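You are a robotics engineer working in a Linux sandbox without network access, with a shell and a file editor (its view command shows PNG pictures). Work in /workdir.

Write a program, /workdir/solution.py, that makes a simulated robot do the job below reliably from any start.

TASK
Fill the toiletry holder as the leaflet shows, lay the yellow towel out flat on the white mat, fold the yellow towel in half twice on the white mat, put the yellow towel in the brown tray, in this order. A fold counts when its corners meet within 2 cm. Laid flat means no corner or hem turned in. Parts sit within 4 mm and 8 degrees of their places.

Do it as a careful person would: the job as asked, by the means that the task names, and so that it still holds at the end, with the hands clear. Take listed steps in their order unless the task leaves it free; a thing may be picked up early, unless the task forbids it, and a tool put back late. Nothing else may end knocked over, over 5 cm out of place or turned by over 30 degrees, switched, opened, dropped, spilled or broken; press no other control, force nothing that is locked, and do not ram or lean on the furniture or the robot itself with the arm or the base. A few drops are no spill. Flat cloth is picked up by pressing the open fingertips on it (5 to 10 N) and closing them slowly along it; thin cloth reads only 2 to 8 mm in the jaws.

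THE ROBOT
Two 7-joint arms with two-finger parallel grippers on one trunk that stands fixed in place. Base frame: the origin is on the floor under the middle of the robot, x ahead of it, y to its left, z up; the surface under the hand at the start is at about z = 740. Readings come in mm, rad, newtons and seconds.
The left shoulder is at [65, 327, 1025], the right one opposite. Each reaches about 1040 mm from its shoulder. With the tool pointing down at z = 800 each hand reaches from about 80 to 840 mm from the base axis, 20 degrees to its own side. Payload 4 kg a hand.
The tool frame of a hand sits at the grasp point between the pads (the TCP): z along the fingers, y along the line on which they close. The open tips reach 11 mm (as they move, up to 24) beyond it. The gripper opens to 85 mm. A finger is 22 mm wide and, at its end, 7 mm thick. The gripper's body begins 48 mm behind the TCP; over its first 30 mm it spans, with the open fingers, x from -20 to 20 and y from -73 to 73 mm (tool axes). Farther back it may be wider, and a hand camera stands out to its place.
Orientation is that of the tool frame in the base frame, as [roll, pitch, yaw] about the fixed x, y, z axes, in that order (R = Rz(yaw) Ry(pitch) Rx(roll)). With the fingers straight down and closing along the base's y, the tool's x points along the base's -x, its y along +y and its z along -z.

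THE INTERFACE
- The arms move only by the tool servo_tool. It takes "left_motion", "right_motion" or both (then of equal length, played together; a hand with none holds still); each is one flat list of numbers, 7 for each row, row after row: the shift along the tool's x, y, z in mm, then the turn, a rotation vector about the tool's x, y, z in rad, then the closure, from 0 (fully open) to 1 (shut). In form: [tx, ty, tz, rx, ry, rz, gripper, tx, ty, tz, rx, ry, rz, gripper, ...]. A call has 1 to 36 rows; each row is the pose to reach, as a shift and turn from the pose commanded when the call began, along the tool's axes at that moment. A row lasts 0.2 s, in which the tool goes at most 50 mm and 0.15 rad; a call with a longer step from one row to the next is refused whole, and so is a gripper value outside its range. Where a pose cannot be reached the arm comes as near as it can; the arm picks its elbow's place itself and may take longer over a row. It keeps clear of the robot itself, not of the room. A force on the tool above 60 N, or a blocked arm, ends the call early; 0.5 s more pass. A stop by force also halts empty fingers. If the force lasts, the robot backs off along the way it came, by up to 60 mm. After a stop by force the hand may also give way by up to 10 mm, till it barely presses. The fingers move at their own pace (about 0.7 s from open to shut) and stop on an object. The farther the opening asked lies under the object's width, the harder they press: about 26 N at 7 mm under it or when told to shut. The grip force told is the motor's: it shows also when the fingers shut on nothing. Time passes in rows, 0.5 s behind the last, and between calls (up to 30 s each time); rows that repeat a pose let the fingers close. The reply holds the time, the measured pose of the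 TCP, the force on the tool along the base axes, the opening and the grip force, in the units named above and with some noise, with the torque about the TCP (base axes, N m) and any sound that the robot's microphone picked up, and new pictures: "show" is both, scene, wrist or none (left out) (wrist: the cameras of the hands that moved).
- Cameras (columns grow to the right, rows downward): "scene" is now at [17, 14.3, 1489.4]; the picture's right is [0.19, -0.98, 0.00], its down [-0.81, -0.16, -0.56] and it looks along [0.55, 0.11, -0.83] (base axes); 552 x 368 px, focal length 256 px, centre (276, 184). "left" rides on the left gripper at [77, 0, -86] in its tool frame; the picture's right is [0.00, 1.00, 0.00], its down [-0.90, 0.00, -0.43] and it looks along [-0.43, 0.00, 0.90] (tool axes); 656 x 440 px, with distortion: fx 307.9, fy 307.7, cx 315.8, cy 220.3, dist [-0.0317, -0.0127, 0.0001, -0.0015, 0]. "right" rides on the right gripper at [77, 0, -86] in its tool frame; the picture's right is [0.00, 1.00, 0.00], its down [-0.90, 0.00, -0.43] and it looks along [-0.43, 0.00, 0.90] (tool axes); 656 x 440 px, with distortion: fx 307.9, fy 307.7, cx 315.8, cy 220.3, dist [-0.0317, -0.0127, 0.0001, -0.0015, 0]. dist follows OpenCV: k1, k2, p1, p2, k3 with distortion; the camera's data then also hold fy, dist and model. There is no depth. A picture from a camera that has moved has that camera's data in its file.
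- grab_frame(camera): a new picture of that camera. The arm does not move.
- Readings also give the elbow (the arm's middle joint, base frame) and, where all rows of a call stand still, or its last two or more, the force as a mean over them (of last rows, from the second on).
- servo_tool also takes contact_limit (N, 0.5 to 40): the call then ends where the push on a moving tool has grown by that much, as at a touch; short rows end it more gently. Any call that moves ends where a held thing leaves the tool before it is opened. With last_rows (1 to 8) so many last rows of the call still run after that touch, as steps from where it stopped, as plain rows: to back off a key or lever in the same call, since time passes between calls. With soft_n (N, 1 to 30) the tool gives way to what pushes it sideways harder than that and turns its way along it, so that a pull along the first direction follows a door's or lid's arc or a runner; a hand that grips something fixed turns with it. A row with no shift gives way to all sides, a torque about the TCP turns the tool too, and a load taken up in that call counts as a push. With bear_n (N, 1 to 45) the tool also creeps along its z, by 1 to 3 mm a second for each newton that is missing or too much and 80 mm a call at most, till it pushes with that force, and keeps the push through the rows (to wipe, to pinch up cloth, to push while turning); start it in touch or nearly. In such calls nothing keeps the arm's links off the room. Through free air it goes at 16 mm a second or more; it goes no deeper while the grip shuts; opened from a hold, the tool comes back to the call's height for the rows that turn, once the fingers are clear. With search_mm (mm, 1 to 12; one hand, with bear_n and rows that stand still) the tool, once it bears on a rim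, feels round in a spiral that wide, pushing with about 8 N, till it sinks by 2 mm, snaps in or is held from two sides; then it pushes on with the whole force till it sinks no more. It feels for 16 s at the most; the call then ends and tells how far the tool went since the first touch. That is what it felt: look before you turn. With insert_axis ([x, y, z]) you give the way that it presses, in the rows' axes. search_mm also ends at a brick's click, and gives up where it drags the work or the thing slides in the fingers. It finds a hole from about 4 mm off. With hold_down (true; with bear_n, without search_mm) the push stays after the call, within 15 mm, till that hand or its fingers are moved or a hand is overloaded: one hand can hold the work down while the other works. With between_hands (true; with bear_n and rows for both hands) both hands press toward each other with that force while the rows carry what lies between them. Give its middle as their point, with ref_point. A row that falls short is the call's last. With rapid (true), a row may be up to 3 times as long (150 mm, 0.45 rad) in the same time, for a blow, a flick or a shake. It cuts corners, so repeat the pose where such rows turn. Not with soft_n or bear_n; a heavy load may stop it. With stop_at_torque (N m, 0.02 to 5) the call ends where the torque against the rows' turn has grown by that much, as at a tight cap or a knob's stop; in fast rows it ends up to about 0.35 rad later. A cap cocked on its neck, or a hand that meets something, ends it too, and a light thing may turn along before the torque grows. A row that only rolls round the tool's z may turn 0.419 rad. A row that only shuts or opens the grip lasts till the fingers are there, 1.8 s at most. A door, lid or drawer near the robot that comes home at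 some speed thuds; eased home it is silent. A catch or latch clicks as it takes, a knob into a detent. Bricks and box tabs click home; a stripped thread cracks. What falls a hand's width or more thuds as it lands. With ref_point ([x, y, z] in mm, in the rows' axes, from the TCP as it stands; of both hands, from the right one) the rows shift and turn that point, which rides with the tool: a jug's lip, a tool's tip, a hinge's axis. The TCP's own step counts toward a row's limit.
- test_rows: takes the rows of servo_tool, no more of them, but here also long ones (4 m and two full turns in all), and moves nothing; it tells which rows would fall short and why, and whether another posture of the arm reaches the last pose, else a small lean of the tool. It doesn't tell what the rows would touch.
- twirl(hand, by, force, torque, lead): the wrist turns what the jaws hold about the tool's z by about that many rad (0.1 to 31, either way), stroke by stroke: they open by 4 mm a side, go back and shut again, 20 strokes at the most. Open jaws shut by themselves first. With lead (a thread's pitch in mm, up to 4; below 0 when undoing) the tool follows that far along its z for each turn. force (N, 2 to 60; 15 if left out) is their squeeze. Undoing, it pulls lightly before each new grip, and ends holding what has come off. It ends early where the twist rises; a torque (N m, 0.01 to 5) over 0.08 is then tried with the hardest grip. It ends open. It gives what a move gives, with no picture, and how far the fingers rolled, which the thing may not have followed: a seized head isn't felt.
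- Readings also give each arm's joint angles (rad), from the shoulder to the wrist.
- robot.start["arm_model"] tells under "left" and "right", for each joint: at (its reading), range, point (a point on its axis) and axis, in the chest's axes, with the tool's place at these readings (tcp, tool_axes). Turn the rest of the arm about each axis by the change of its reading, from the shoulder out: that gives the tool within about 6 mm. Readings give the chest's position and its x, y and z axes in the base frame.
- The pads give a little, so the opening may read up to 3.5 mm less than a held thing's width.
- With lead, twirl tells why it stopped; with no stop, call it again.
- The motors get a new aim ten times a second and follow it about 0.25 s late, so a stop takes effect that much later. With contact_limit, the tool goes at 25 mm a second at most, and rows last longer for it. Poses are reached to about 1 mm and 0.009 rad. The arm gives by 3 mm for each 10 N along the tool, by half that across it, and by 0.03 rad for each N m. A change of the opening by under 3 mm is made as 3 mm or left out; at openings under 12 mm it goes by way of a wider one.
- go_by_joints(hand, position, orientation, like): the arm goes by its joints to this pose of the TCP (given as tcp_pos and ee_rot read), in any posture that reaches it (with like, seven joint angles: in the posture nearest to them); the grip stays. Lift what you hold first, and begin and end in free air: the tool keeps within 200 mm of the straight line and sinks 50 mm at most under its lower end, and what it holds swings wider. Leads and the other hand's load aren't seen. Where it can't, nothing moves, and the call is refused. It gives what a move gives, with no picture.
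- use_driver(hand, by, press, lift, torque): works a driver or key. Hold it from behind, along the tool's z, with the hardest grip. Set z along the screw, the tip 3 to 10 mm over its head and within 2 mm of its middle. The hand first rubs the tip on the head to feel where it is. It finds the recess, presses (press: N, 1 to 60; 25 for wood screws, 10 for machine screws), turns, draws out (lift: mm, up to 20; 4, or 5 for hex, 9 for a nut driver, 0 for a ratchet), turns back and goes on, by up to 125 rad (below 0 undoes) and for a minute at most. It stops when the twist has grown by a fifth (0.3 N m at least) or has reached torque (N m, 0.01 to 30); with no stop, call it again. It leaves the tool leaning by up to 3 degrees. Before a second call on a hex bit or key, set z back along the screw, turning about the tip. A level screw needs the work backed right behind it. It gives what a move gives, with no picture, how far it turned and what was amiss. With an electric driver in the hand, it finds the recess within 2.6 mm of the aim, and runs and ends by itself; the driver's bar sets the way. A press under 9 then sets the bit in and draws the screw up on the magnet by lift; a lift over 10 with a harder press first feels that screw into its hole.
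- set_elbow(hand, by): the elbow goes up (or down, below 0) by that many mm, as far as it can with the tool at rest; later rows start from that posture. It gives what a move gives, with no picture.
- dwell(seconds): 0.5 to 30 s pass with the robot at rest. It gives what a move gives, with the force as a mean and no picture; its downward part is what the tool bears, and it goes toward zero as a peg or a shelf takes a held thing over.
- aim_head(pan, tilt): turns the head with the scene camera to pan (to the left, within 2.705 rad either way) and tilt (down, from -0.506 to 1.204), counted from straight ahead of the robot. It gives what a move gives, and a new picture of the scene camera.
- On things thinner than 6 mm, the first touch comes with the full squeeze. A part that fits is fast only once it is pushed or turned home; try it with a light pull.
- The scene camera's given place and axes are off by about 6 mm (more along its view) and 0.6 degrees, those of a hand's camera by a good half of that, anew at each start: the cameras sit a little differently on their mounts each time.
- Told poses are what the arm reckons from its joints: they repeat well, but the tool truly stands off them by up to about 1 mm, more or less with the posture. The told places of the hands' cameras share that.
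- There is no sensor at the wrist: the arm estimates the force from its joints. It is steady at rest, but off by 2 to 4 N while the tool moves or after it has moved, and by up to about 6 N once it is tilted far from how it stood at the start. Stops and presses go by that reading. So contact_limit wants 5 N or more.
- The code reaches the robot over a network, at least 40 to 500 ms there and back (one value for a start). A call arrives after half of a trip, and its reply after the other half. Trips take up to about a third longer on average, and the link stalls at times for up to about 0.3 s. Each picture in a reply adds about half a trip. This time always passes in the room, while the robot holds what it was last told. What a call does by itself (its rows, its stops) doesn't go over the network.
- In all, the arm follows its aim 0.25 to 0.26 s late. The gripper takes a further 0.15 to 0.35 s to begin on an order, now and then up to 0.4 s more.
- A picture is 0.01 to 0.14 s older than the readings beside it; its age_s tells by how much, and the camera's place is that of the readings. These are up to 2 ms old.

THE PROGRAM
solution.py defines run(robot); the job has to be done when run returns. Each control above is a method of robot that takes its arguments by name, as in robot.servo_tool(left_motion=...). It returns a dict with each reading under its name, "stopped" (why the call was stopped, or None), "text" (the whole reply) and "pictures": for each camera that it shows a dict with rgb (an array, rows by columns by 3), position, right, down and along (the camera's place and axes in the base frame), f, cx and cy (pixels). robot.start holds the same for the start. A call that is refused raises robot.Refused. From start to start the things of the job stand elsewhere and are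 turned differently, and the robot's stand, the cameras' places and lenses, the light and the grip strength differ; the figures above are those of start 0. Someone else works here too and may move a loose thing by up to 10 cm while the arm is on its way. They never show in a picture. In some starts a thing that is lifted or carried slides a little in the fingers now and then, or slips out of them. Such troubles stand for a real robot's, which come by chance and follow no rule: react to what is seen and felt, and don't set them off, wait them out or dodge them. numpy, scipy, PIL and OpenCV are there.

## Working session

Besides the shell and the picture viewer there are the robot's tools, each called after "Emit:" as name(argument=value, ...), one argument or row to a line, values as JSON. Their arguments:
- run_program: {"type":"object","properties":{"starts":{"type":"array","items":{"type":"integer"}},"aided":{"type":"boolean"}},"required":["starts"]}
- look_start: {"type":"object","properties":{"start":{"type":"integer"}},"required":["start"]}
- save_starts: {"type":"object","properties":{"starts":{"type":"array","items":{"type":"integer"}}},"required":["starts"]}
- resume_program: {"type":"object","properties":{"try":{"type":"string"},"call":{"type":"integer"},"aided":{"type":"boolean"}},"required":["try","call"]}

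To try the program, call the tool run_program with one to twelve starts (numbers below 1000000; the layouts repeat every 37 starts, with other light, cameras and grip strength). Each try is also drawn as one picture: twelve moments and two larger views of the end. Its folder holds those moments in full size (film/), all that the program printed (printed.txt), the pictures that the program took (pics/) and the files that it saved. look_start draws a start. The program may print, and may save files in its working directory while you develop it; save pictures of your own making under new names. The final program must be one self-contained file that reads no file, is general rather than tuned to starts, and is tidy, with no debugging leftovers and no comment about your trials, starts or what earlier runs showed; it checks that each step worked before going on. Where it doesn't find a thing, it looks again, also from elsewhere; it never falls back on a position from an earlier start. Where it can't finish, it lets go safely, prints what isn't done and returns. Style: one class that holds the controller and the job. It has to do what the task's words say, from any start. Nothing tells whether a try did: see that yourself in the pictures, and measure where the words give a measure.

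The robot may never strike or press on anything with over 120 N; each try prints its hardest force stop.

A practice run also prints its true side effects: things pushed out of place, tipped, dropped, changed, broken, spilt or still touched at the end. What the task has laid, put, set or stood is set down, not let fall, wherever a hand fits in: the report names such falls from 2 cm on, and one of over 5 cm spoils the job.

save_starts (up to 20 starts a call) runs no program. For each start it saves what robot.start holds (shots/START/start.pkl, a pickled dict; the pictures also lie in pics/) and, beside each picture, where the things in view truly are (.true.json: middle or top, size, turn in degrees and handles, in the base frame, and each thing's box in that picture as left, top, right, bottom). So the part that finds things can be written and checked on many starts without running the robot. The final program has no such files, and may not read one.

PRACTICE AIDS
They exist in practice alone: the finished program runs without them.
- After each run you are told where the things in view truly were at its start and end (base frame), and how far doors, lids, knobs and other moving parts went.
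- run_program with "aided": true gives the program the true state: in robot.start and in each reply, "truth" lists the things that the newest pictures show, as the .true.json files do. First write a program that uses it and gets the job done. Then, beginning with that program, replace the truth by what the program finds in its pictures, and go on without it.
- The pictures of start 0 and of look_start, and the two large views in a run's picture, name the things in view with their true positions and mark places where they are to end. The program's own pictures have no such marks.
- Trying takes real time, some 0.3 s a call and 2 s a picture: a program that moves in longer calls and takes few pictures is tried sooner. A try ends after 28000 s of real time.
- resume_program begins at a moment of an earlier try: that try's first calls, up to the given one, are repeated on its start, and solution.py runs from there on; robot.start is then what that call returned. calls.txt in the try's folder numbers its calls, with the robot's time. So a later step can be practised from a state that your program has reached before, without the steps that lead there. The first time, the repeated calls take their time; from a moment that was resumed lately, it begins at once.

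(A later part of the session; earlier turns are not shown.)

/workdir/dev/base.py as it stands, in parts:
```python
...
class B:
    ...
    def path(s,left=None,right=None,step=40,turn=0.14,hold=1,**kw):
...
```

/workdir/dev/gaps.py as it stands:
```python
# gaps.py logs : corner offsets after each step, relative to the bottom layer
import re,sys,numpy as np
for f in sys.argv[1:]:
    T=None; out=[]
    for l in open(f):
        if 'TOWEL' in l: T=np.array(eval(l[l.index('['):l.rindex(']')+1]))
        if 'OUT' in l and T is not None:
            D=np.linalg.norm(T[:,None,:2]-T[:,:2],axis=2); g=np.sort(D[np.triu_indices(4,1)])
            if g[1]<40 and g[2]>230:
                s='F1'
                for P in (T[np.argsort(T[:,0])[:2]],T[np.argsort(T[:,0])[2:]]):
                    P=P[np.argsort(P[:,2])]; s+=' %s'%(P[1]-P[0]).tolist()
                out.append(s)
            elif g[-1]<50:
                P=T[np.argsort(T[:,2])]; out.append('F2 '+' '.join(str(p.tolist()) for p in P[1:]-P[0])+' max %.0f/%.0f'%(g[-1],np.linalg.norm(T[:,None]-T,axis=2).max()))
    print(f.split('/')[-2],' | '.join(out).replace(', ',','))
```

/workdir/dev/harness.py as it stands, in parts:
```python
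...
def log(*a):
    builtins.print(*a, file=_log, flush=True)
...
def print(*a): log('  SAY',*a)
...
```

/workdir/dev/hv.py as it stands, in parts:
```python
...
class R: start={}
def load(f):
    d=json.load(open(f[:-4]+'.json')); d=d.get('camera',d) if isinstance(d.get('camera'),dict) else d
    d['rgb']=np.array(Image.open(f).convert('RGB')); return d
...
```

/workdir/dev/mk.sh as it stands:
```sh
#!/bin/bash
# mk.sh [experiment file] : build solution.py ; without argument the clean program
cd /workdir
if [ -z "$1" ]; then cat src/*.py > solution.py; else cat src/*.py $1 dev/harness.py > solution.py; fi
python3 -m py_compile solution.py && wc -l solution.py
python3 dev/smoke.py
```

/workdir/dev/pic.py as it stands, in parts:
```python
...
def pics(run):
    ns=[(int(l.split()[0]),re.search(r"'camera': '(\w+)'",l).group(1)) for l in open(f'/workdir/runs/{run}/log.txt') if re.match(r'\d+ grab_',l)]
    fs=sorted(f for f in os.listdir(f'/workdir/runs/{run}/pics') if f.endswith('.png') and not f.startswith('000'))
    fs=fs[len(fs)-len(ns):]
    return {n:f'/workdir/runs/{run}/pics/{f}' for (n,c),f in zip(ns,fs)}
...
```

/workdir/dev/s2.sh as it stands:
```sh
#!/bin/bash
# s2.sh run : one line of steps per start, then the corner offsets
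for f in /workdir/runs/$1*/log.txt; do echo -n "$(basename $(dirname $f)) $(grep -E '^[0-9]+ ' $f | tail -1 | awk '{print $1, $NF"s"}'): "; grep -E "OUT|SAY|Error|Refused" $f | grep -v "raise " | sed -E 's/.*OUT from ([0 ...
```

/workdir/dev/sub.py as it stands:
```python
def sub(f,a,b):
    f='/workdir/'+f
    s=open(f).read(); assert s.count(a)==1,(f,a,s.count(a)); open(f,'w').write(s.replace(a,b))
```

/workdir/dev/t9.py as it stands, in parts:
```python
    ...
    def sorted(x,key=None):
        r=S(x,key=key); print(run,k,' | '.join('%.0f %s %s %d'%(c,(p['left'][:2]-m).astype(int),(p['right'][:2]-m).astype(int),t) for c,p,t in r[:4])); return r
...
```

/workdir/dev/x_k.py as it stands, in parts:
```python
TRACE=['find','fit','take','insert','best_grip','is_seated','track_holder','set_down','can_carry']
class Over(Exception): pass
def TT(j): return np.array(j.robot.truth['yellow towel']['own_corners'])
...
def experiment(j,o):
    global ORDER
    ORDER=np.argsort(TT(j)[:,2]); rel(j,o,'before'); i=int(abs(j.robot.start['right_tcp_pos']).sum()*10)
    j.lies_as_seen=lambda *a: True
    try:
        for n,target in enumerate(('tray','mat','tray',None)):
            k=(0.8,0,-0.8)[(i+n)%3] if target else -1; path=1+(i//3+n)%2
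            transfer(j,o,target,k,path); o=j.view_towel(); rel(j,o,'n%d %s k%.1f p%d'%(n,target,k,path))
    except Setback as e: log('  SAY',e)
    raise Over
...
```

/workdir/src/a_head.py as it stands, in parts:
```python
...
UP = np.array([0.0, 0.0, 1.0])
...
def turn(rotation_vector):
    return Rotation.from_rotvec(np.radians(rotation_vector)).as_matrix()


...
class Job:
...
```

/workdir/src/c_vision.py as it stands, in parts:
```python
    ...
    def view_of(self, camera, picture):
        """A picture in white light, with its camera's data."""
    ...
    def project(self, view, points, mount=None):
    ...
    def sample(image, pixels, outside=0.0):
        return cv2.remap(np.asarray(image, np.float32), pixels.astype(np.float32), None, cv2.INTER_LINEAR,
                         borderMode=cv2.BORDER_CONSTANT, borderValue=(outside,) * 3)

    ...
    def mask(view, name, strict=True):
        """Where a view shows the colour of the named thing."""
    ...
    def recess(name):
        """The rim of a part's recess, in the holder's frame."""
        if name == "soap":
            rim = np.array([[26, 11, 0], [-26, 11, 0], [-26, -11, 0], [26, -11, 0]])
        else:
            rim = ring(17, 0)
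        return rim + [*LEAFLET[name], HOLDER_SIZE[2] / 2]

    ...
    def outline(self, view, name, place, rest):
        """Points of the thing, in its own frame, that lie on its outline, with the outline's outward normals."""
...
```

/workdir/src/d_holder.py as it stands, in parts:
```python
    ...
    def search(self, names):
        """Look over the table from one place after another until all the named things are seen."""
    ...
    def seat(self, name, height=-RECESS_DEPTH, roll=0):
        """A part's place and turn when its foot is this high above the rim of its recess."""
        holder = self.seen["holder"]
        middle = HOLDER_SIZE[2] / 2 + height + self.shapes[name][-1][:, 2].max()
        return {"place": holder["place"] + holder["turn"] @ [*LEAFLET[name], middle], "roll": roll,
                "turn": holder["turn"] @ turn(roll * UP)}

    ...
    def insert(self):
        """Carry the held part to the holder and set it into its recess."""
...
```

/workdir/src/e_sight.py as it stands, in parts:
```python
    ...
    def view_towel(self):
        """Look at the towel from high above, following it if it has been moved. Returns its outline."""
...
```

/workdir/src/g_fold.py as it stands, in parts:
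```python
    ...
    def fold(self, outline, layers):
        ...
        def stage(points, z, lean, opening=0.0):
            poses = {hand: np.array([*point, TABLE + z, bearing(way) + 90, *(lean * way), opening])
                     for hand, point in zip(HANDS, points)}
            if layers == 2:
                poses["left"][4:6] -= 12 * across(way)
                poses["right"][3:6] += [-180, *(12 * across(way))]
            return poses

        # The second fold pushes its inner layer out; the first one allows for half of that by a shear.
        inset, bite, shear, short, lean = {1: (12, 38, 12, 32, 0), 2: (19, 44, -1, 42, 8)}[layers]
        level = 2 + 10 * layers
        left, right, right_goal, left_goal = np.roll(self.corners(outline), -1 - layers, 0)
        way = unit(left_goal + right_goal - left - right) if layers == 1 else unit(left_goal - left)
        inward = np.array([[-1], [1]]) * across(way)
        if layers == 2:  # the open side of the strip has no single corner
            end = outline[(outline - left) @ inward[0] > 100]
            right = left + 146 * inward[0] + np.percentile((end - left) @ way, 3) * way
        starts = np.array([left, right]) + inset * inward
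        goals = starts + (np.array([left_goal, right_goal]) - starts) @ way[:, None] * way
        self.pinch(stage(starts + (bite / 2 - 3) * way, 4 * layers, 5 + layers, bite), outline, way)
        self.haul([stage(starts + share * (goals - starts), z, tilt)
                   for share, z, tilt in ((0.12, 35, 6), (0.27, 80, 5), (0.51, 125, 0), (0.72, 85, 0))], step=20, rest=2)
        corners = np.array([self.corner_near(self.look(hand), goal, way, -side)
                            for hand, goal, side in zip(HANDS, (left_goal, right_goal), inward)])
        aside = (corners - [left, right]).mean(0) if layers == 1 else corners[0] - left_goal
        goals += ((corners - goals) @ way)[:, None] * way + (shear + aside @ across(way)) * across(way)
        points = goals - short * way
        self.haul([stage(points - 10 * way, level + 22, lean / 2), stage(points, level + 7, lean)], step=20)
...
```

```bash
cd /workdir; sed -i "s/abs(j.robot.start\['right_tcp_pos'\]).sum()/np.abs(j.robot.start['right_tcp_pos']).sum()/" dev/x_k.py; dev/s2.sh 078 | head -12 | cut -c1-220; python3 dev/f1.py 2 078 | cut -c1-170;  python3 dev/f1.py 1 078 | cut -c1-170; python3 dev/f2.py 078; grep -n "soap" runs/078_start54/log.txt | cut -c1-230 | tail -22
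```

```text
078_start38 206 876s: 124:0.43,164x328,- 142:0.77,294x261,- 159:0.96,295x297,0 178:0.50,312x146,1 197:0.26,159x147,2 TypeError: bad operand type for abs(): 'list' 
078_start39 191 847s: 124:0.43,164x329,- 144:0.97,297x297,0 163:0.51,306x150,1 182:0.26,154x154,2 TypeError: bad operand type for abs(): 'list' 
078_start42 263 979s: !a move ended early: stopped in row 7 (left hand): the held thing left the tool; the commanded pose is now the !the orange has moved. !the orange has moved. !a move ended early: stopped in row 5 (le
078_start43 202 913s: 133:0.43,164x329,- 154:0.96,295x295,0 174:0.51,302x149,1 193:0.26,154x154,2 TypeError: bad operand type for abs(): 'list' 
078_start44 236 1135s: 131:0.43,163x328,- 150:0.94,294x296,- 170:0.95,290x302,- 189:0.97,294x297,0 208:0.50,307x147,1 227:0.27,158x150,2 TypeError: bad operand type for abs(): 'list' 
078_start47 219 1090s: 132:0.43,164x329,- 151:0.79,300x254,- 169:0.97,294x294,0 189:0.50,307x148,1 210:0.26,161x153,2 TypeError: bad operand type for abs(): 'list' 
078_start48 212 1027s: 126:0.43,164x330,- 145:0.62,317x199,- 164:0.97,297x297,0 184:0.50,304x147,1 203:0.27,163x152,2 TypeError: bad operand type for abs(): 'list' 
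078_start49 197 901s: 131:0.43,164x328,- 150:0.97,296x297,0 169:0.52,306x151,1 188:0.25,150x151,2 TypeError: bad operand type for abs(): 'list' 
078_start50 194 880s: 125:0.43,164x328,- 145:0.97,297x293,0 166:0.51,306x149,1 185:0.25,153x150,2 TypeError: bad operand type for abs(): 'list' 
078_start51 209 1075s: 124:0.43,164x330,- 143:0.61,320x199,- 162:0.97,299x294,0 181:0.51,309x150,1 200:0.26,162x152,2 TypeError: bad operand type for abs(): 'list' 
078_start52 226 1088s: !a move ended early: stopped in row 4 (left hand): the held thing left the tool; the commanded pose is now the 141:0.43,158x340,- 159:0.61,315x200,- 178:0.96,295x292,0 198:0.50,305x150,1 217:0.26,1
078_start54 205 1011s: !a move ended early: stopped in row 6 (left hand): the held thing left the tool; the commanded pose is now the 120:0.43,163x329,- 139:0.61,315x201,- 157:0.97,303x292,0 177:0.50,306x150,1 196:0.26,1
38 rot   0 Nb=3 near   9,  1 far   4,  6 seen  10,  1 seen-Ft   6,-10 slid   0, -2 => Ft   3,  5 Nt  12,  2 Nb  -4,  0 z 26
39 rot   1 Nb=0 near  16,  3 far  10,  0 seen  14,  4 seen-Ft   4,  3 slid  -4, -1 => Ft  11, -1 Nt   7, -3 Nb  -7, -5 z 20
42 rot   1 Nb=0 near  16, -3 far  11,  0 seen  14,  1 seen-Ft   3,  1 slid   2,  2 => Ft  11,  0 Nt  15,  5 Nb   9,  8 z 25
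43 rot   0 Nb=0 near  15,  2 far  11,  0 seen  17,  6 seen-Ft   6,  4 slid   9,  2 => Ft  11,  0 Nt  19,  4 Nb  12, -5 z 21
44 rot   0 Nb=3 near   8,  0 far   5,  3 seen   8,  2 seen-Ft   5, -4 slid   0,  2 => Ft   2,  2 Nt  11, -2 Nb  -6, -2 z 28
47 rot  -2 Nb=1 near  14, -4 far   8,  5 seen  11,  0 seen-Ft   5, -6 slid   8, -1 => Ft   7,  3 Nt  19, -7 Nb   5,  4 z 27
48 rot   0 Nb=1 near   6, -6 far   9,  4 seen  17, 12 seen-Ft   9,  7 slid   4,  1 => Ft   8,  1 Nt  24, -5 Nb   5,  2 z 26
49 rot   0 Nb=0 near  14, -2 far  13,  1 seen  17,  3 seen-Ft   5,  2 slid  -6, -2 => Ft  12,  1 Nt  14,  1 Nb  10,  5 z 24
50 rot   0 Nb=0 near  19, -1 far  11,  1 seen  16,  4 seen-Ft   5,  4 slid  -4, -1 => Ft  10,  0 Nt   4, -3 Nb  -6, -1 z 20
51 rot  -2 Nb=1 near  11, -3 far  11,  6 seen  18, 14 seen-Ft   9,  7 slid   8, -1 => Ft   9,  3 Nt  17, -4 Nb   4,  2 z 27
52 rot  -1 Nb=1 near  11, -5 far   8,  5 seen  15, 12 seen-Ft   8,  6 slid   1, -1 => Ft   8,  3 Nt  18, -1 Nb   4,  9 z 27
54 rot  -1 Nb=1 near  11, -6 far   8,  1 seen  15,  8 seen-Ft   8,  5 slid  -1, -1 => Ft   7,  1 Nt  12, -6 Nb -16,  8 z 20
38 rot   1 order [1, 2, 0, 3] | start  -1,276 seen  -1, -1 slid   1, -8 =>   4,  6 z18 | start  -1,291 seen  -2, -2 slid  -1, -3 =>   9,  1 z15
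39 rot   0 order [2, 3, 1, 0] | start  -1,292 seen   0, -1 slid   0, -3 =>  10,  0 z8 | start   2,284 seen  -2, -2 slid   1, -4 =>  16,  3 z15
42 rot   0 order [2, 3, 1, 0] | start   3,292 seen   0, -2 slid  -1, -3 =>  11,  0 z8 | start   2,284 seen  -2, -3 slid  -1, -3 =>  16, -3 z17
43 rot   0 order [2, 3, 1, 0] | start  -1,292 seen  -1, -1 slid  -3,-13 =>  11,  0 z8 | start   1,284 seen  -1, -1 slid  -2, -3 =>  15,  2 z17
44 rot   1 order [1, 2, 0, 3] | start   6,278 seen   0, -2 slid   3,  0 =>   5,  3 z15 | start   0,291 seen  -3,  0 slid   0,  0 =>   8,  0 z17
47 rot  -1 order [3, 0, 2, 1] | start  -9,290 seen  -1, -1 slid  -2, -4 =>   8,  5 z15 | start  -5,283 seen  -2, -2 slid  -4,  2 =>  14, -5 z15
48 rot   0 order [3, 0, 2, 1] | start   3,281 seen   1, -1 slid   0, -4 =>   9,  4 z17 | start   0,291 seen  -1, -3 slid   1, -4 =>   6, -6 z9
49 rot   0 order [2, 3, 1, 0] | start   1,292 seen   1, -2 slid  -1, -4 =>  13,  1 z7 | start  -2,283 seen  -3, -1 slid  -2,  2 =>  14, -2 z14
50 rot   0 order [2, 3, 1, 0] | start  -6,292 seen  -1, -2 slid   0, -6 =>  11,  1 z7 | start  -1,283 seen  -1, -1 slid  -1,  1 =>  19, -1 z6
51 rot   1 order [3, 0, 2, 1] | start   8,282 seen   0, -1 slid   1,-14 =>  11,  5 z14 | start   3,292 seen   0, -3 slid  -2,  1 =>  11, -4 z14
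52 rot   1 order [3, 0, 2, 1] | start   5,279 seen  -1, -1 slid   0,-10 =>   8,  5 z14 | start   6,292 seen  -1, -2 slid  -1,  1 =>  11, -5 z10
54 rot   0 order [3, 0, 2, 1] | start   2,280 seen   1, -2 slid   1, -3 =>   8,  1 z13 | start  -1,292 seen  -1, -3 slid   0,  2 =>  11, -6 z14
38 187 Nb=3 w 6.4 | pre -14, -1  -4,  6 | shut   0, -1   0, 23 | air  -2,  0   0, 23 | down   0,  0   0, 23 | half   2, 18  11, 20 | end -16
39 172 Nb=0 w 4.4 | pre -16, -2   0,  6 | shut   1, 12   2, 19 | air   0, 12   1, 18 | down   1, 11   2, 18 | half   4,  4  14, 11 | end -14
42 244 Nb=0 w 6.7 | pre -17, -3  -2,  3 | shut   0,  0   1, 21 | air  -2,  0   0, 21 | down   2,  0   1, 21 | half  -8,  3  12, 22 | end -6
43 183 Nb=0 w 7.6 | pre -16, -2  -1,  5 | shut   0,  4   0, 22 | air  -1,  5   0, 23 | down   0,  5  -1, 23 | half  -9,  5  11, 29 | end -7
44 217 Nb=3 w 6.5 | pre -15, -3  -7,  5 | shut   0, -1   0, 23 | air  -1,  0   0, 22 | down   1, -1   0, 22 | half   3, 20  11, 22 | end -17
47 198 Nb=1 w 6.9 | pre -17, -1  -3,  4 | shut   3, -1   4, 17 | air  -2,  0   0, 17 | down   0,  0   1, 17 | half  -7, 26   8, 34 | end -14
48 193 Nb=1 w 6.6 | pre -17, -3 -11,  2 | shut   0,  1  -1, 25 | air  -1,  1   0, 25 | down   0,  0  -1, 25 | half   5, 22  10, 28 | end -19
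49 178 Nb=0 w 6.5 | pre -16, -2  -1,  6 | shut   0,  0   2, 19 | air  -1,  0   1, 19 | down   1,  0   2, 18 | half  -8,  0  13, 16 | end -4
50 175 Nb=0 w 4.8 | pre -15,  0   3,  4 | shut   0,  6   2, 14 | air  -1,  5   1, 13 | down   1,  5   2, 13 | half  -2,  0  12,  3 | end -10
51 190 Nb=1 w 6.3 | pre -17, -2  -6,  4 | shut   0,  0   2, 17 | air  -2,  0   0, 19 | down   1,  0   1, 19 | half   0, 23  10, 18 | end -13
52 207 Nb=1 w 6.4 | pre -16, -3  -5,  6 | shut   1,  0   1, 21 | air  -1,  0   0, 22 | down   2,  0   1, 21 | half   4, 23  12, 22 | end -14
54 186 Nb=1 w 3.5 | pre -17, -2  -6,  3 | shut   2,  1   0, 21 | air  -1,  1   0, 21 | down   2,  1   0, 21 | half  -3,  3  12, 16 | end -28
26:  . fit [[<left 5>], soap, {[528.2 447.4 762.5] yaw 10.0 tilt 0.0 score 0.87}] -> {[528.7 448.2 762.5] yaw 7.9 tilt 0.0 score 0.87 support 0.93}
27:  . fit [[<left 5>], soap, {[528.2 444.4 750. ] yaw 50.0 tilt 90.0 score 0.56}] -> {[528.  444.7 750. ] yaw 49.7 tilt 90.0 score 0.56 support 0.18}
28:  . fit [[<left 5>], soap, {[528.2 448.9 765. ] yaw 10.0 tilt 90.0 score 0.84}] -> {[529.8 449.3 765. ] yaw -69.7 tilt 90.0 score 0.84 support 0.70}
29:  . find [<left 5>, soap] -> {[528.7 448.2 762.5] yaw 7.9 tilt 0.0 score 0.87 support 0.93}
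240:  . best_grip [soap, {[528.7 448.2 762.5] yaw 7.9 tilt 0.0 score 0.87 support 0.93}] -> [518.8 446.8 770.5   7.9  19.8   2.8  42. ]
243:  . fit [[<left 98>], soap, {[528.9 452.8 762.5] yaw 10.0 tilt 0.0 score 0.90}] -> {[528.5 452.3 762.5] yaw 7.5 tilt 0.0 score 0.90 support 0.92}
244:  . fit [[<left 98>], soap, {[528.9 452.8 750. ] yaw 150.0 tilt 90.0 score 0.50}] -> {[529.2 452.8 750. ] yaw 150.0 tilt 90.0 score 0.50 support 0.12}
245:  . fit [[<left 98>], soap, {[528.9 452.8 765. ] yaw 10.0 tilt 90.0 score 0.88}] -> {[530.3 452.3 765. ] yaw -139.3 tilt 90.0 score 0.88 support 0.85}
246:  . find [<left 98>, soap, [528.7 448.2 762.5]] -> {[528.5 452.3 762.5] yaw 7.5 tilt 0.0 score 0.90 support 0.92}
247:  . best_grip [soap, {[528.5 452.3 762.5] yaw 7.5 tilt 0.0 score 0.90 support 0.92}] -> [518.6 450.9 770.5   7.5  19.8   2.6  42. ]
250:  . fit [[<left 100>], soap, {[528.5 452.3 762.5] yaw 7.5 tilt 0.0 score 0.90 support 0.92}, [5, 5, 0.30, 0.10, 0.10, 5]] -> {[528.5 452.3 762.5] yaw 7.6 tilt 0.0 score 0.90 support 0.94}
251:  . fit [[<left 98>, <left 100>], soap, {[528.5 452.3 762.5] yaw 7.5 tilt 0.0 score 0.90 support 0.92}, [5, 5, 1, 0.10, 0.10, 5], [3, 2.50]] -> {[528.4 452.3 762.2] yaw 7.6 tilt 0.0 score 0.90 support 0.95}
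255:      TRUE pink soap bar [529.0, 453.0, 763.0] -172.0 0
257:  . take [soap] -> None
259:      TRUE pink soap bar [418.0, 398.0, 791.0] -98.0 8
263:      TRUE pink soap bar [439.0, 401.0, 778.0] -79.0 90
269:  . fit [[<left 109>], soap, {[425.2 397.5 770.7] yaw 101.1 tilt 0.1 }, [4, 4, 1, 2, 2, 4]] -> {[425.8 398.  770.7] yaw 101.4 tilt 0.2 support 0.66}
270:  . is_seated [<left 109>, soap] -> True
285:  . fit [[<left 111>], soap, {[425.4 397.5 770.7] yaw 101.0 tilt 0.1 }, [4, 4, 1, 2, 2, 4]] -> {[426.2 398.1 770.7] yaw 100.9 tilt 0.5 support 0.66}
286:  . is_seated [<left 111>, soap] -> TrueException ignored on flushing sys.stdout:
BrokenPipeError: [Errno 32] Broken pipe
```

```bash
cd /workdir && sed -n 112,350p src/d_holder.py
```

```text
    def seat(self, name, height=-RECESS_DEPTH, roll=0):
        """A part's place and turn when its foot is this high above the rim of its recess."""
        holder = self.seen["holder"]
        middle = HOLDER_SIZE[2] / 2 + height + self.shapes[name][-1][:, 2].max()
        return {"place": holder["place"] + holder["turn"] @ [*LEAFLET[name], middle], "roll": roll,
                "turn": holder["turn"] @ turn(roll * UP)}

    def is_seated(self, view, name):
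        """Whether the view, or else a closer one, shows the part in its recess."""
        def shown_by(view):
            part = self.fit([view], name, seat, (4, 4, 1, 2, 2, 4))
            return part["support"] > 0.35 and np.linalg.norm(part["place"] - seat["place"]) < 5

        seat = self.seat(name)
        if shown_by(view):
            return True
        self.travel("left", self.within_reach("left", self.over("left", seat["place"], 1020, 30)))
        return shown_by(self.look("left"))

    @staticmethod
    def stands(thing):
        return thing["turn"][2, 2] > 0.7

    def merit(self, pose, name):
        """How well the left hand can stand at a pose and rise from it; 0 is as good as need be."""
        reach = min(self.slack("left", self.changed(pose, lift * UP)) for lift in (0, 110))
        return min(reach, 0) * 20 + min(reach - 15, 0) * 0.1 + min(self.clearance(pose, [name]) - 6, 0)

    def grips(self, name, thing):
        """Poses that take a part, the handiest first: by its top if it stands, from its top's side if it lies."""
        place, axis = thing["place"], thing["turn"][:, 2]
        opening = 42
        if not self.stands(thing):
            body = self.shapes[name][0] @ thing["turn"].T
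            opening = np.ptp(body @ unit(np.cross(axis, UP))) + 24
            floor = max(place[2] - min(np.ptp(body[:, 2]) / 2, 25), TABLE)
            options = [(np.append(place[:2] + 4 * heading(top), floor + 4 + abs(lean) / 5 + abs(aside) / 3),
                        top + skew + side, -lean * heading(top + skew) + aside * heading(top + skew + 90))
                       for skew in (0, -22, 22) for aside in (0, -12, 12)
                       for lean in (40, 30, 50, 15, 0, -20, -35, -50) for side in (0, 180)
                       for top in bearing(axis) + np.array([0, 180] if name == "soap" else [0])]
        elif name == "soap":
            ends = [heading(bearing(thing["turn"][:, 0]) + end) for end in (0, 180)]
            options = [(place + [*(-10 * end), 8], bearing(end), lean * end)
                       for lean in (12, 20, 4, 28, -12, 36, -20, -28, -36) for end in ends]
        else:
            outward = unit((place - SHOULDER["left"])[:2])
            options = [(place + 25 * UP, yaw, (0, 0)) for yaw in (90, 120, -90)] + [
                (place + 28 * UP, bearing(outward), lean * outward) for lean in (20, 26, 32, 38, 44)]
        return [self.pose_at("left", tips, frame([0, 0, 0, yaw, *lean]), opening) for tips, yaw, lean in options]

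    def carried(self, held, goal):
        """The hand's pose that brings a held part to a goal."""
        change = goal["turn"] @ held["turn"].T
        grip = held["grip"]
        return self.pose_at("left", goal["place"] + change @ (grip[:3] - held["place"]), change @ frame(grip), grip[6])

    def resting_places(self, name, thing):
        """Ways to leave a part on a free spot of the mat: upright, or else lying with its top toward the arm."""
        others = [other["place"][:2] for key, other in self.seen.items() if key not in (name, "mat")]
        spots = [self.seen["mat"]["place"][:2] + [x, y] for x in (0, -60, 50) for y in (0, -80)]
        spot = max(spots, key=lambda spot: min(min(np.linalg.norm(spot - other) for other in others), 260))
        turns = [(turn(roll * UP), 0) for roll in range(0, 360, 20)]
        if name == "soap" and not self.stands(thing):
            turns += [(upright @ turn((180, 0, 0)), 0) for upright, _ in turns]
        if not self.stands(thing):
            home = bearing(SHOULDER["left"][:2] - spot) - bearing(thing["turn"][:, 2])
            turns += [(turn((home + off) * UP) @ thing["turn"], 25 + abs(off) / 10) for off in range(-90, 91, 30)]
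        return [{"turn": rest, "cost": cost,
                 "place": self.grounded(name, {"place": spot, "turn": rest})["place"] + MAT_SIZE[2] * UP}
                for rest, cost in turns]

    def destinations(self, name, thing):
        if not self.stands(thing):
            return self.resting_places(name, thing)
        return [self.seat(name, roll=roll) for roll in range(0, 360, 180 if name == "soap" else 20)]

    def best_goal(self, name, held, goals):
        """The goal to which the hand brings a held part best, and its merit."""
        def merit(goal):
            pose = self.changed(self.carried(held, goal), opening=held["width"] + 8)
            lean = np.linalg.norm(pose[4:6])
            backward = -pose[4:6] @ unit((pose[:3] - SHOULDER["left"])[:2])
            return (self.merit(pose, name) - goal.get("cost", 0) - abs(pose[3] - held["grip"][3]) / 200
                    - max(backward - 25, 0) - 3 * max(lean - 65, 0))

        return max(((goal, merit(goal)) for goal in goals), key=lambda option: option[1])

    def best_grip(self, name, thing):
        best, goals = (None, -np.inf), self.destinations(name, thing)
        for rank, grip in enumerate(self.grips(name, thing)):
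            merit = self.merit(grip, name) * 3 - 0.15 * min(rank, 50 + rank / 4)
            if merit > best[1]:
                merit += self.best_goal(name, dict(thing, grip=grip, width=grip[6] - 21), goals)[1]
                best = max(best, (grip, merit), key=lambda option: option[1])
        if best[1] < -150:
            raise Setback(f"the hand cannot get at the {name}")
        return best[0]

    def take(self, name):
        """Pick a part up and note how it sits in the hand."""
        above = self.inspect(name, lambda thing: self.best_grip(name, thing) if self.stands(thing)
                             else np.array([0, 0, 0, 90, 0, 0, FULL_OPENING]))
        thing = self.seen[name]
        grip = self.best_grip(name, thing)
        self.travel("left", self.changed(grip, 42 * UP), 860 if self.stands(thing) else 925)
        close = self.look("left")
        check = self.fit([close], name, thing, (5, 5, 0.3, 0.1, 0.1, 5))
        if check["support"] < 0.3 or np.linalg.norm(check["place"] - thing["place"]) > 6:
            raise Setback(f"the {name} has moved")
        thing = self.fit([above, close], name, thing, (5, 5, 1, 0.1, 0.1, 5), (3, 2.5))
        grip = min(self.grips(name, thing), key=lambda pose: np.linalg.norm(pose - grip))
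        self.move({"left": [self.changed(grip, 22 * UP)]}, step=5, rest=0, contact_limit=8)
        self.follow({"left": [grip]}, step=4, contact_limit=8)
        if self.pose("left")[2] > grip[2] + 6:
            raise Setback(f"something is in the way of the {name}")
        self.set_opening("left", 13)
        grip = self.pose("left")
        sideways = frame(grip)[:, 1]
        if not self.stands(thing):
            skew = wrap(bearing(sideways) - bearing(thing["turn"][:, 2]) - 90, 180)
        else:
            skew = wrap(bearing(sideways) - bearing(thing["turn"][:, 1]), 180) if name == "soap" else 0
        rest = turn(skew * UP) @ thing["turn"]
        pinched = self.shapes[name][-1 if self.stands(thing) else 0] @ rest.T
        if abs(self.width("left") - np.ptp(pinched[:, :2] @ unit(sideways[:2]))) > 6:
            raise Setback(f"missed the {name}")
        self.held = {"name": name, "grip": grip, "width": self.width("left"), "turn": rest,
                     "place": thing["place"] + sideways * ((grip[:3] - thing["place"]) @ sideways)}
        view = self.look("left")
        points, normals = self.outline(view, name, self.held["place"], self.held["turn"])
        pixels = self.project(view, self.held["place"] + points @ self.held["turn"].T)
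        offset, weight = self.edges(view, name, pixels, normals, 6)
        self.held["marks"] = ((pixels + offset[:, None] * normals)[weight > 0.5], normals[weight > 0.5])

    def holds_part(self):
        return self.held is not None and self.width("left") > self.held["width"] - 5

    def check_hold(self, view):
        """Make sure that the part still sits in the fingers as it did when they closed."""
        held, now = self.held, self.pose("left")
        if not self.holds_part():
            raise Setback(f"the {held['name']} has slipped out")
        change = frame(now) @ frame(held["grip"]).T
        self.seen[held["name"]] = {"place": now[:3] + change @ (held["place"] - held["grip"][:3]),
                                   "turn": change @ held["turn"]}
        if len(held["marks"][0]) > 4:
            offset, weight = self.edges(view, held["name"], *held["marks"], 16)
            shifts = abs(offset[weight > 0.5])
            if len(shifts) > 4 and np.percentile(shifts, 60) > (2.5 if held["name"] == "soap" else 5.5):
                raise Setback(f"the {held['name']} has slid in the fingers")

    def insert(self):
        """Carry the held part to the holder and set it into its recess."""
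        def pose(height):
            return self.carried(self.held, self.seat(name, height, roll))

        def is_in():
            return self.pose("left")[2] < pose(-RECESS_DEPTH / 2)[2]

        def in_line():
            view = self.look("left")
            self.check_hold(view)
            return self.track_holder(view, share)

        name = self.held["name"]
        for share in (0.68, 0.55, 0.4, 0.2):
            roll = self.best_goal(name, self.held, self.destinations(name, self.held))[0]["roll"]
            self.travel("left", pose(85))
            if in_line():
                self.move({"left": [pose(22)]}, step=25)
                if in_line():
                    break
            del self.seen[name]
            self.view_holder()
        else:
            raise Setback("the holder does not stay in place")
        self.follow({"left": [pose(5)]}, step=4, rest=2, contact_limit=8)
        self.follow({"left": [pose(-RECESS_DEPTH - 12)]}, step=2.5, rest=0, contact_limit=7)
        down = (frame(self.pose("left")).T @ -self.seen["holder"]["turn"][:, 2]).tolist()
        for feel in ({}, {"search_mm": 6}):
            if self.holds_part() and not is_in():
                self.play({"left": [self.pose("left")] * 12}, bear_n=10, insert_axis=down, **feel)
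        if not is_in():
            raise Setback(f"the {name} does not go in")
        if self.pose("left")[2] > pose(3 - RECESS_DEPTH)[2]:
            self.follow({"left": [self.changed(self.pose("left"), -14 * UP)]}, step=2.5, rest=0, contact_limit=8)
        self.release_part()

    def release_part(self):
        self.set_opening("left", min(self.held["width"] + (8 if self.held["name"] == "soap" else 12), FULL_OPENING))
        self.held = None
        self.move({"left": [self.changed(self.pose("left"), z=885)]}, step=25)

    def set_down(self):
        """Set the held part down on the mat, upright if the grip allows."""
        name, now = self.held["name"], self.pose("left")
        self.move({"left": [self.within_reach("left", self.changed(now, z=max(now[2], 935)))]}, step=25)
        goal = self.best_goal(name, self.held, self.resting_places(name, self.held))[0]
        pose = self.carried(self.held, goal)
        self.travel("left", self.changed(pose, 30 * UP), 935)
        self.follow({"left": [self.changed(pose, -8 * UP)]}, step=2.5, rest=0, contact_limit=6)
        self.release_part()
        self.seen[name] = goal

    def free_left_hand(self):
        """After a setback: set down what is still held, and rise."""
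        if self.holds_part():
            try:
                return self.set_down()
            except Setback:
                if self.holds_part():
                    raise
        self.held = None
        self.set_opening("left", min(max(self.width("left") + 8, 42), FULL_OPENING))
        now = self.pose("left")
        self.move({"left": [self.within_reach("left", self.changed(now, z=max(now[2], 925)))]}, step=25)

    def place_part(self, name):
        for _ in range(10):
            try:
                self.take(name)
                if not self.stands(self.held):
                    self.set_down()
                    continue
                self.insert()
                self.seen[name] = self.seat(name)
                view = self.look("left")
                if not self.track_holder(view):
                    view = self.view_holder()
            except Setback as setback:
                print(f"Trying again: {setback}.")
                self.free_left_hand()
                view = self.view_holder()
            if self.is_seated(view, name):
                self.filled.append(name)
                self.seen[name] = self.seat(name)
                return
        raise Setback(f"the {name} could not be put into the holder")
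```

```bash
cd /workdir && sed -n 252,288p runs/078_start54/log.txt | cut -c1-250; ls runs/078_start54/pics | grep -E "^(10[3-9]|11[01])"; ls runs/078_start54/pics | wc -l; cat dev/pic.py dev/hv.py | head -50
```

```text
101 servo {'contact_limit': 8} l n5 p[510.8, 450.3, 814.6] F[0.9, 2.5, 1.2] w41.9 g0.1  185.0 273
102 servo {'contact_limit': 8} l n7 p[510.1, 450.3, 792.7] F[1.2, 2.7, 0.9] w41.9 g0.1  187.0 275
103 servo  l n3 p[510.1, 450.3, 792.8] F[1.3, 2.8, 1.0] w20.0 g17.8  188.8 277
      TRUE pink soap bar [529.0, 453.0, 763.0] -172.0 0
104 grab_ {'camera': 'left'}   None 278
  . take [soap] -> None
105 servo  l n20 p[502.5, 447.3, 948.7] F[3.1, 2.7, -1.2] w11.2 g0.0 row 6 (left hand): the held thing left the tool; the comman 190.6 281
      TRUE pink soap bar [418.0, 398.0, 791.0] -98.0 8
  ! insert [] a move ended early: stopped in row 6 (left hand): the held thing left the tool; the commanded pose is now the measured one
  SAY Trying again: a move ended early: stopped in row 6 (left hand): the held thing left the tool; the commanded pose is now the measured one.
106 servo  l n3 p[502.7, 447.4, 948.6] F[2.6, 3.3, -1.8] w42.4 g0.0  192.4 283
      TRUE pink soap bar [439.0, 401.0, 778.0] -79.0 90
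107 servo  l n2 p[502.7, 447.4, 948.6] F[2.7, 3.3, -1.7] w42.4 g0.1  193.4 284
108 servo  l n15 p[408.8, 337.0, 994.5] F[1.3, 4.6, -0.7] w42.4 g0.0  197.1 287
109 grab_ {'camera': 'left'}   None 289
  . fit [[<left 109>], holder, {[408.7 339.4 754.3] yaw 100.9 tilt 0.1 score 0.85 support 0.96}, [3, 3, 0.10, 0.05, 0.05, 2], [5, 3, 2.50]] -> {[408.2 339.1 754.3] yaw 101.1 tilt 0.1 score 0.85 support 0.77}
  . track_holder [<left 109>, 0.68] -> True
  . fit [[<left 109>], soap, {[425.2 397.5 770.7] yaw 101.1 tilt 0.1 }, [4, 4, 1, 2, 2, 4]] -> {[425.8 398.  770.7] yaw 101.4 tilt 0.2 support 0.66}
  . is_seated [<left 109>, soap] -> True
110 servo  l n2 p[407.8, 337.0, 993.7] F[1.8, 2.7, -1.3] w42.4 g0.2  198.5 291
111 grab_ {'camera': 'left'}   None 292
  . fit [[<left 111>], holder, {[408.2 339.1 754.3] yaw 101.1 tilt 0.1 score 0.85 support 0.77}, [3, 3, 0.10, 0.05, 0.05, 2], [5, 3, 2.50]] -> {[408.3 339.2 754.3] yaw 101.0 tilt 0.1 score 0.85 support 0.88}
  . track_holder [<left 111>, 0.68] -> True
  . fit [[<left 111>], orange, {[391.  280.9 791.3] yaw 101.0 tilt 0.1 }, [4, 4, 1, 2, 2, 4]] -> {[390.7 280.5 791.3] yaw 101.0 tilt 0.3 support 0.57}
  . is_seated [<left 111>, orange] -> True
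  . fit [[<left 111>], green, {[380.7 333.9 791.2] yaw 101.0 tilt 0.1 }, [4, 4, 1, 2, 2, 4]] -> {[382.1 334.8 791.2] yaw 101.0 tilt 0.4 support 0.65}
  . is_seated [<left 111>, green] -> True
  . fit [[<left 111>], blue, {[370.4 386.9 791.2] yaw 101.0 tilt 0.1 }, [4, 4, 1, 2, 2, 4]] -> {[370.8 386.1 791.1] yaw 100.9 tilt 0.7 support 0.87}
  . is_seated [<left 111>, blue] -> True
  . fit [[<left 111>], purple, {[446.  291.5 791.4] yaw 101.0 tilt 0.1 }, [4, 4, 1, 2, 2, 4]] -> {[446.1 291.3 791.3] yaw 100.9 tilt 0.3 support 0.64}
  . is_seated [<left 111>, purple] -> True
  . fit [[<left 111>], red, {[435.7 344.5 791.3] yaw 101.0 tilt 0.1 }, [4, 4, 1, 2, 2, 4]] -> {[435.1 343.8 791.3] yaw 101.1 tilt 0.4 support 0.85}
  . is_seated [<left 111>, red] -> True
  . fit [[<left 111>], soap, {[425.4 397.5 770.7] yaw 101.0 tilt 0.1 }, [4, 4, 1, 2, 2, 4]] -> {[426.2 398.1 770.7] yaw 100.9 tilt 0.5 support 0.66}
  . is_seated [<left 111>, soap] -> True
  CLEAR from 111 room 202
  CLEARED room 202 {[408.3 339.2 754.3] yaw 101.0 tilt 0.1 score 0.85 support 0.88}
107_left.json
107_left.png
110_left.json
110_left.png
128
import sys,re,os
def pics(run):
    ns=[(int(l.split()[0]),re.search(r"'camera': '(\w+)'",l).group(1)) for l in open(f'/workdir/runs/{run}/log.txt') if re.match(r'\d+ grab_',l)]
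    fs=sorted(f for f in os.listdir(f'/workdir/runs/{run}/pics') if f.endswith('.png') and not f.startswith('000'))
    fs=fs[len(fs)-len(ns):]
    return {n:f'/workdir/runs/{run}/pics/{f}' for (n,c),f in zip(ns,fs)}
if __name__=='__main__':
    P=pics(sys.argv[1]); print(' '.join(P[int(a)] for a in sys.argv[2:]) if sys.argv[2:] else P)
# hv.py run n... : offline holder tracking on a run's pictures
import sys,re,json,pickle,glob; sys.path.insert(0,'/workdir/dev')
import numpy as np, cv2
from PIL import Image
from pic import pics
G={}; exec(''.join(open(f).read() for f in sorted(glob.glob('/workdir/src/*.py'))),G); globals().update({k:v for k,v in G.items() if not k.startswith('__')})
class R: start={}
def load(f):
    d=json.load(open(f[:-4]+'.json')); d=d.get('camera',d) if isinstance(d.get('camera'),dict) else d
    d['rgb']=np.array(Image.open(f).convert('RGB')); return d
def tracks(run):
    """yields job, view, n, old support for each holder tracking of a run"""
    L=open(f'/workdir/runs/{run}/log.txt').read().split('\n'); P=pics(run); j=Job(R()); j.mount={k:np.array(v) for k,v in eval([l for l in L if l.startswith('mount')][0][6:]).items()}
    first=[n for n in sorted(P) if 'left' in P[n]][0]; j.view_of('left',load(P[first])); filled=[]
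    held=None
    for i,l in enumerate(L):
        m=re.match(r' +TRUE (\w+) (\w+).*?(\[.*\]) (\S+) (\S+)',l)
        if m and m[1]!='toiletry': held=('soap' if m[1]=='pink' else m[1],np.array(eval(m[3])),float(m[4]))
        m=re.match(r'  \. is_seated \[<left \d+>, (\w+)\] -> True',l)
        if m and m[1] not in filled: filled.append(m[1])
        if l.startswith('  . track_holder'):
            m=re.match(r'  \. fit \[\[<left (\d+)>\], holder, \{\[(.*?)\] yaw (\S+) tilt (\S+).*support ([\d.]+)\}$',L[i-1])
            j.seen={'holder':{'place':np.array(m[2].split(),float),'turn':turn(float(m[3])*UP)}}; j.filled=list(filled)
            if float(m[4])>0.8:
                j.seen['holder']['turn']=turn([1.6,0,0])@j.seen['holder']['turn']
            j.seen.update({k:j.seat(k) for k in filled})
            if held and held[0] not in filled and held[1][2]>795: j.seen[held[0]]={'place':held[1],'turn':turn(held[2]*UP)}
            yield j,j.view_of('left',load(P[int(m[1])])),int(m[1]),float(m[5])
if __name__=='__main__':
  for a in sys.argv[1:]:
    run,ns=a.split(':'); ns=eval('['+ns+']')
    for j,v,n,s in tracks(run):
        if n in ns:
            h=j.seen['holder']; pts,nr=j.outline(v,'holder',h['place'],h['turn']); px=j.project(v,h['place']+pts@h['turn'].T)
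            hsv=j.sample(v['hsv'],(px-3*nr)[None])[0]; ok=j.sample(j.mask(v,'holder'),(px-3*nr)[None])[0]>.5
            print(run,n,s,'gain',j.gain['left'].round(2),'in mask %.2f'%ok.mean(),'hsv 10/50/90',np.percentile(hsv,[10,50,90],axis=0).T.round(2).tolist()); ns.remove(n)
```

```bash
cd /workdir && python3 -c "
from PIL import Image
a=[Image.open(f'runs/078_start54/pics/{n}_left.png') for n in (107,110)]
im=Image.new('RGB',(1312,440)); im.paste(a[0],(0,0)); im.paste(a[1],(656,0)); im.save('/tmp/a.png')"; grep -h "is_seated" -B1 runs/07[568]*/log.txt | grep "fit" | grep -E "\], soap" | sed -E 's/.*support ([0-9.]+).*/\1/' | sort | tr '\n' ' '
```

```text
0.00 0.00 0.00 0.00 0.00 0.00 0.00 0.00 0.00 0.00 0.00 0.00 0.00 0.00 0.00 0.00 0.42 0.51 0.53 0.54 0.56 0.56 0.56 0.58 0.59 0.59 0.60 0.60 0.60 0.61 0.62 0.65 0.65 0.66 0.66 0.66 0.67 0.67 0.67 0.69 0.69 0.70 0.71 0.73 0.73 0.73 0.73 0.75 0.76 0.78 0.78 0.79 0.80 0.82 0.82 0.82 0.83 0.85 0.86 0.87 0.87 0.88 0.88 0.88 0.88 0.89 0.89 0.89 0.89 0.89 0.91 0.91 0.91 0.91 0.93 0.93 0.93 0.93 0.94 0.95 0.96 0.96 0.97 0.97 0.97 0.97 0.97 0.97 0.98 0.98 0.98 0.98 1.00 1.00 1.00 1.00 1.00 1.00 1.00 1.00 1.00 1.00 1.00 1.00 1.00 1.00 1.00 1.00 1.00 
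```

View /tmp/a.png

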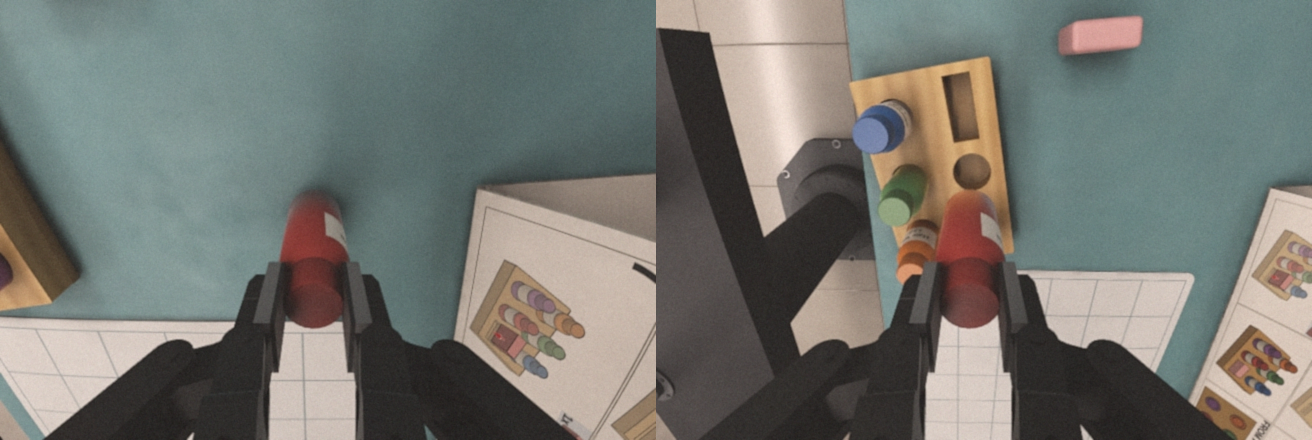

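```bash
cd /workdir && python3 -c "
import sys; sys.path.insert(0,'dev')
from pic import pics
from PIL import Image
P=pics('078_start54')
a=[Image.open(P[n]) for n in (109,111)]
im=Image.new('RGB',(1312,440)); im.paste(a[0],(0,0)); im.paste(a[1],(656,0)); im.save('/tmp/a.png')"
```

```text
(no output)
```

View /tmp/a.png

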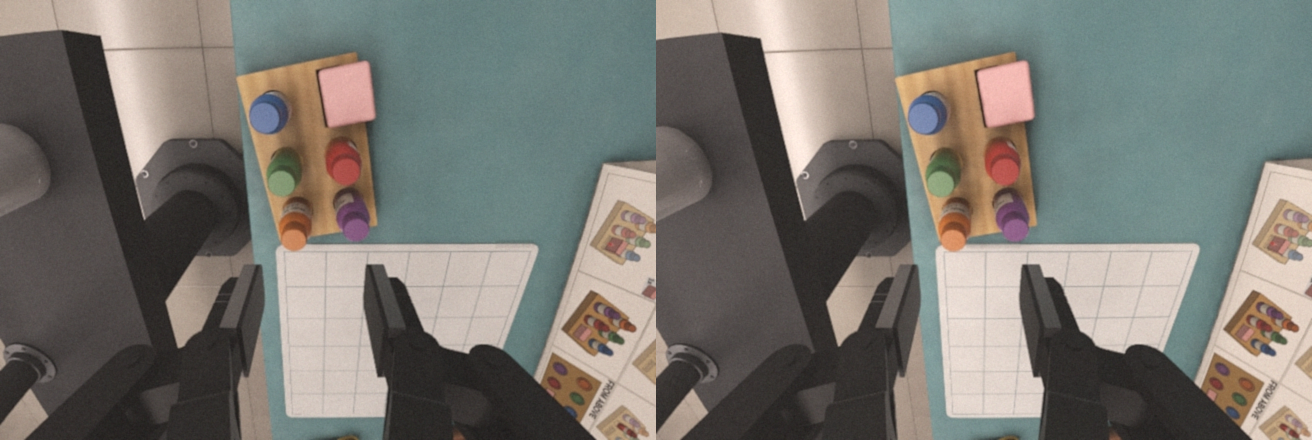

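```bash
cd /workdir && cat > dev/hv5.py <<'EOF'
import sys; sys.path.insert(0,'/workdir/dev')
from hv import *
res={}
for f in sorted(sum([glob.glob(f'/workdir/runs/{r}*/log.txt') for r in sys.argv[1:]],[])):
    run=f.split('/')[-2]; L=open(f).read().split('\n'); P=pics(run); j=Job(R()); j.mount={k:np.array(v) for k,v in eval([l for l in L if l.startswith('mount')][0][6:]).items()}
    first=[n for n in sorted(P) if 'left' in P[n]][0]; j.view_of('left',load(P[first])); filled=[]; H=None; cache={}
    for i,l in enumerate(L):
        m=re.match(r'  \. fit \[\[<left (\d+)>\], holder, .*-> \{\[(.*?)\] yaw (\S+) tilt (\S+).*support ([\d.]+)\}$',l)
        if m and float(m[5])>0.4: H=m
        m=re.match(r'  \. is_seated \[<left (\d+)>, (\w+)\] -> True',l)
        if m:
            name=m[2]; n=int(m[1]); j.seen={'holder':{'place':np.array(H[2].split(),float),'turn':turn(float(H[3])*UP)}}
            if float(H[4])>0.8: j.seen['holder']['turn']=turn([1.6,0,0])@j.seen['holder']['turn']
            if name not in filled: filled.append(name)
            j.seen.update({k:j.seat(k) for k in filled}); v=cache.get(n) or j.view_of('left',load(P[n])); cache={n:v}
            q=re.search(r'-> \{\[(.*?)\] yaw',L[i-1]); part=dict(j.seat(name),place=np.array(q[1].split(),float))
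            pts,nr=j.outline(v,name,part['place'],part['turn']); px=j.project(v,part['place']+pts@part['turn'].T)
            if len(px): res.setdefault(name,[]).append((round(float(j.sample(j.mask(v,name),(px+5*nr)[None]).mean()),2),run,n))
for k,v in res.items(): v.sort(reverse=True); print(k,len(v),v[:6])
EOF
python3 dev/hv5.py 075 076 078
```

```text
orange 93 [(0.12, '075_start13', 28), (0.11, '078_start39', 28), (0.1, '075_start1', 28), (0.09, '076_start46', 30), (0.09, '076_start33', 28), (0.08, '078_start42', 86)]
green 94 [(0.0, '078_start54', 111), (0.0, '078_start54', 45), (0.0, '078_start52', 132), (0.0, '078_start52', 62), (0.0, '078_start51', 115), (0.0, '078_start51', 45)]
blue 94 [(0.0, '078_start54', 111), (0.0, '078_start54', 62), (0.0, '078_start52', 132), (0.0, '078_start52', 79), (0.0, '078_start51', 115), (0.0, '078_start51', 62)]
purple 94 [(0.0, '078_start54', 111), (0.0, '078_start54', 79), (0.0, '078_start52', 132), (0.0, '078_start52', 96), (0.0, '078_start51', 115), (0.0, '078_start51', 79)]
red 94 [(0.12, '076_start25', 122), (0.11, '076_start25', 472), (0.09, '076_start27', 137), (0.09, '076_start25', 115), (0.09, '076_start23', 406), (0.09, '076_start23', 115)]
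soap 93 [(0.33, '078_start54', 111), (0.33, '078_start54', 109), (0.0, '078_start52', 132), (0.0, '078_start52', 130), (0.0, '078_start51', 115), (0.0, '078_start51', 113)]
```

```bash
cd /workdir && python3 - <<'EOF'
import sys; sys.path.insert(0,'dev')
from sub import sub
sub('src/d_holder.py','''            return part["support"] > 0.35 and np.linalg.norm(part["place"] - seat["place"]) < 5
''','''            if part["support"] < 0.35 or np.linalg.norm(part["place"] - seat["place"]) > 5:
                return False
            points, normals = self.outline(view, name, part["place"], part["turn"])
            beyond = self.project(view, part["place"] + points @ part["turn"].T) + 5 * normals
            return self.sample(self.mask(view, name), beyond[None]).mean() < 0.22
''')
sub('src/d_holder.py','''shows the part in its recess."""''','''shows the part in its recess and reaching no farther."""''')
sub('src/g_fold.py','''inset, bite, shear, short, lean = {1: (12, 38, 12, 32, 0), 2: (19, 44, -1, 42, 8)}[layers]''','''inset, shear, short, lean = {1: (12, 12, 32, 0), 2: (19, -1, 38, 8)}[layers]''')
sub('src/g_fold.py','''stage(starts + (bite / 2 - 3) * way, 4 * layers, 5 + layers, bite)''','''stage(starts + 16 * way, 4 * layers, 4 + 2 * layers, 38)''')
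sub('dev/x_k.py','''        for n,target in enumerate(('tray','mat','tray',None)):
            k=(0.8,0,-0.8)[(i+n)%3] if target else -1; path=1+(i//3+n)%2
''','''        for n,target in enumerate(TARGETS):
            k=(0.8,0,-0.8)[(i+n)%3] if target else -1; path=1+(i//3+n)%2
            if 'STATE' in globals(): k,path=(-0.8 if target else -1),2
''')
sub('dev/x_k.py','class Over(','TARGETS=("tray","mat","tray",None)\nclass Over(')
EOF
python3 dev/st.py 063_start2 98 > /tmp/st.py; cat > /tmp/m.py <<'EOF'
TARGETS=('tray',None)
def main(j):
    try: experiment(j,j.view_towel())
    except Over: pass
EOF
dev/mk.sh "/tmp/st.py dev/x_k.py /tmp/m.py"
```

```text
1533 solution.py
smoke ok: servo_tool
```

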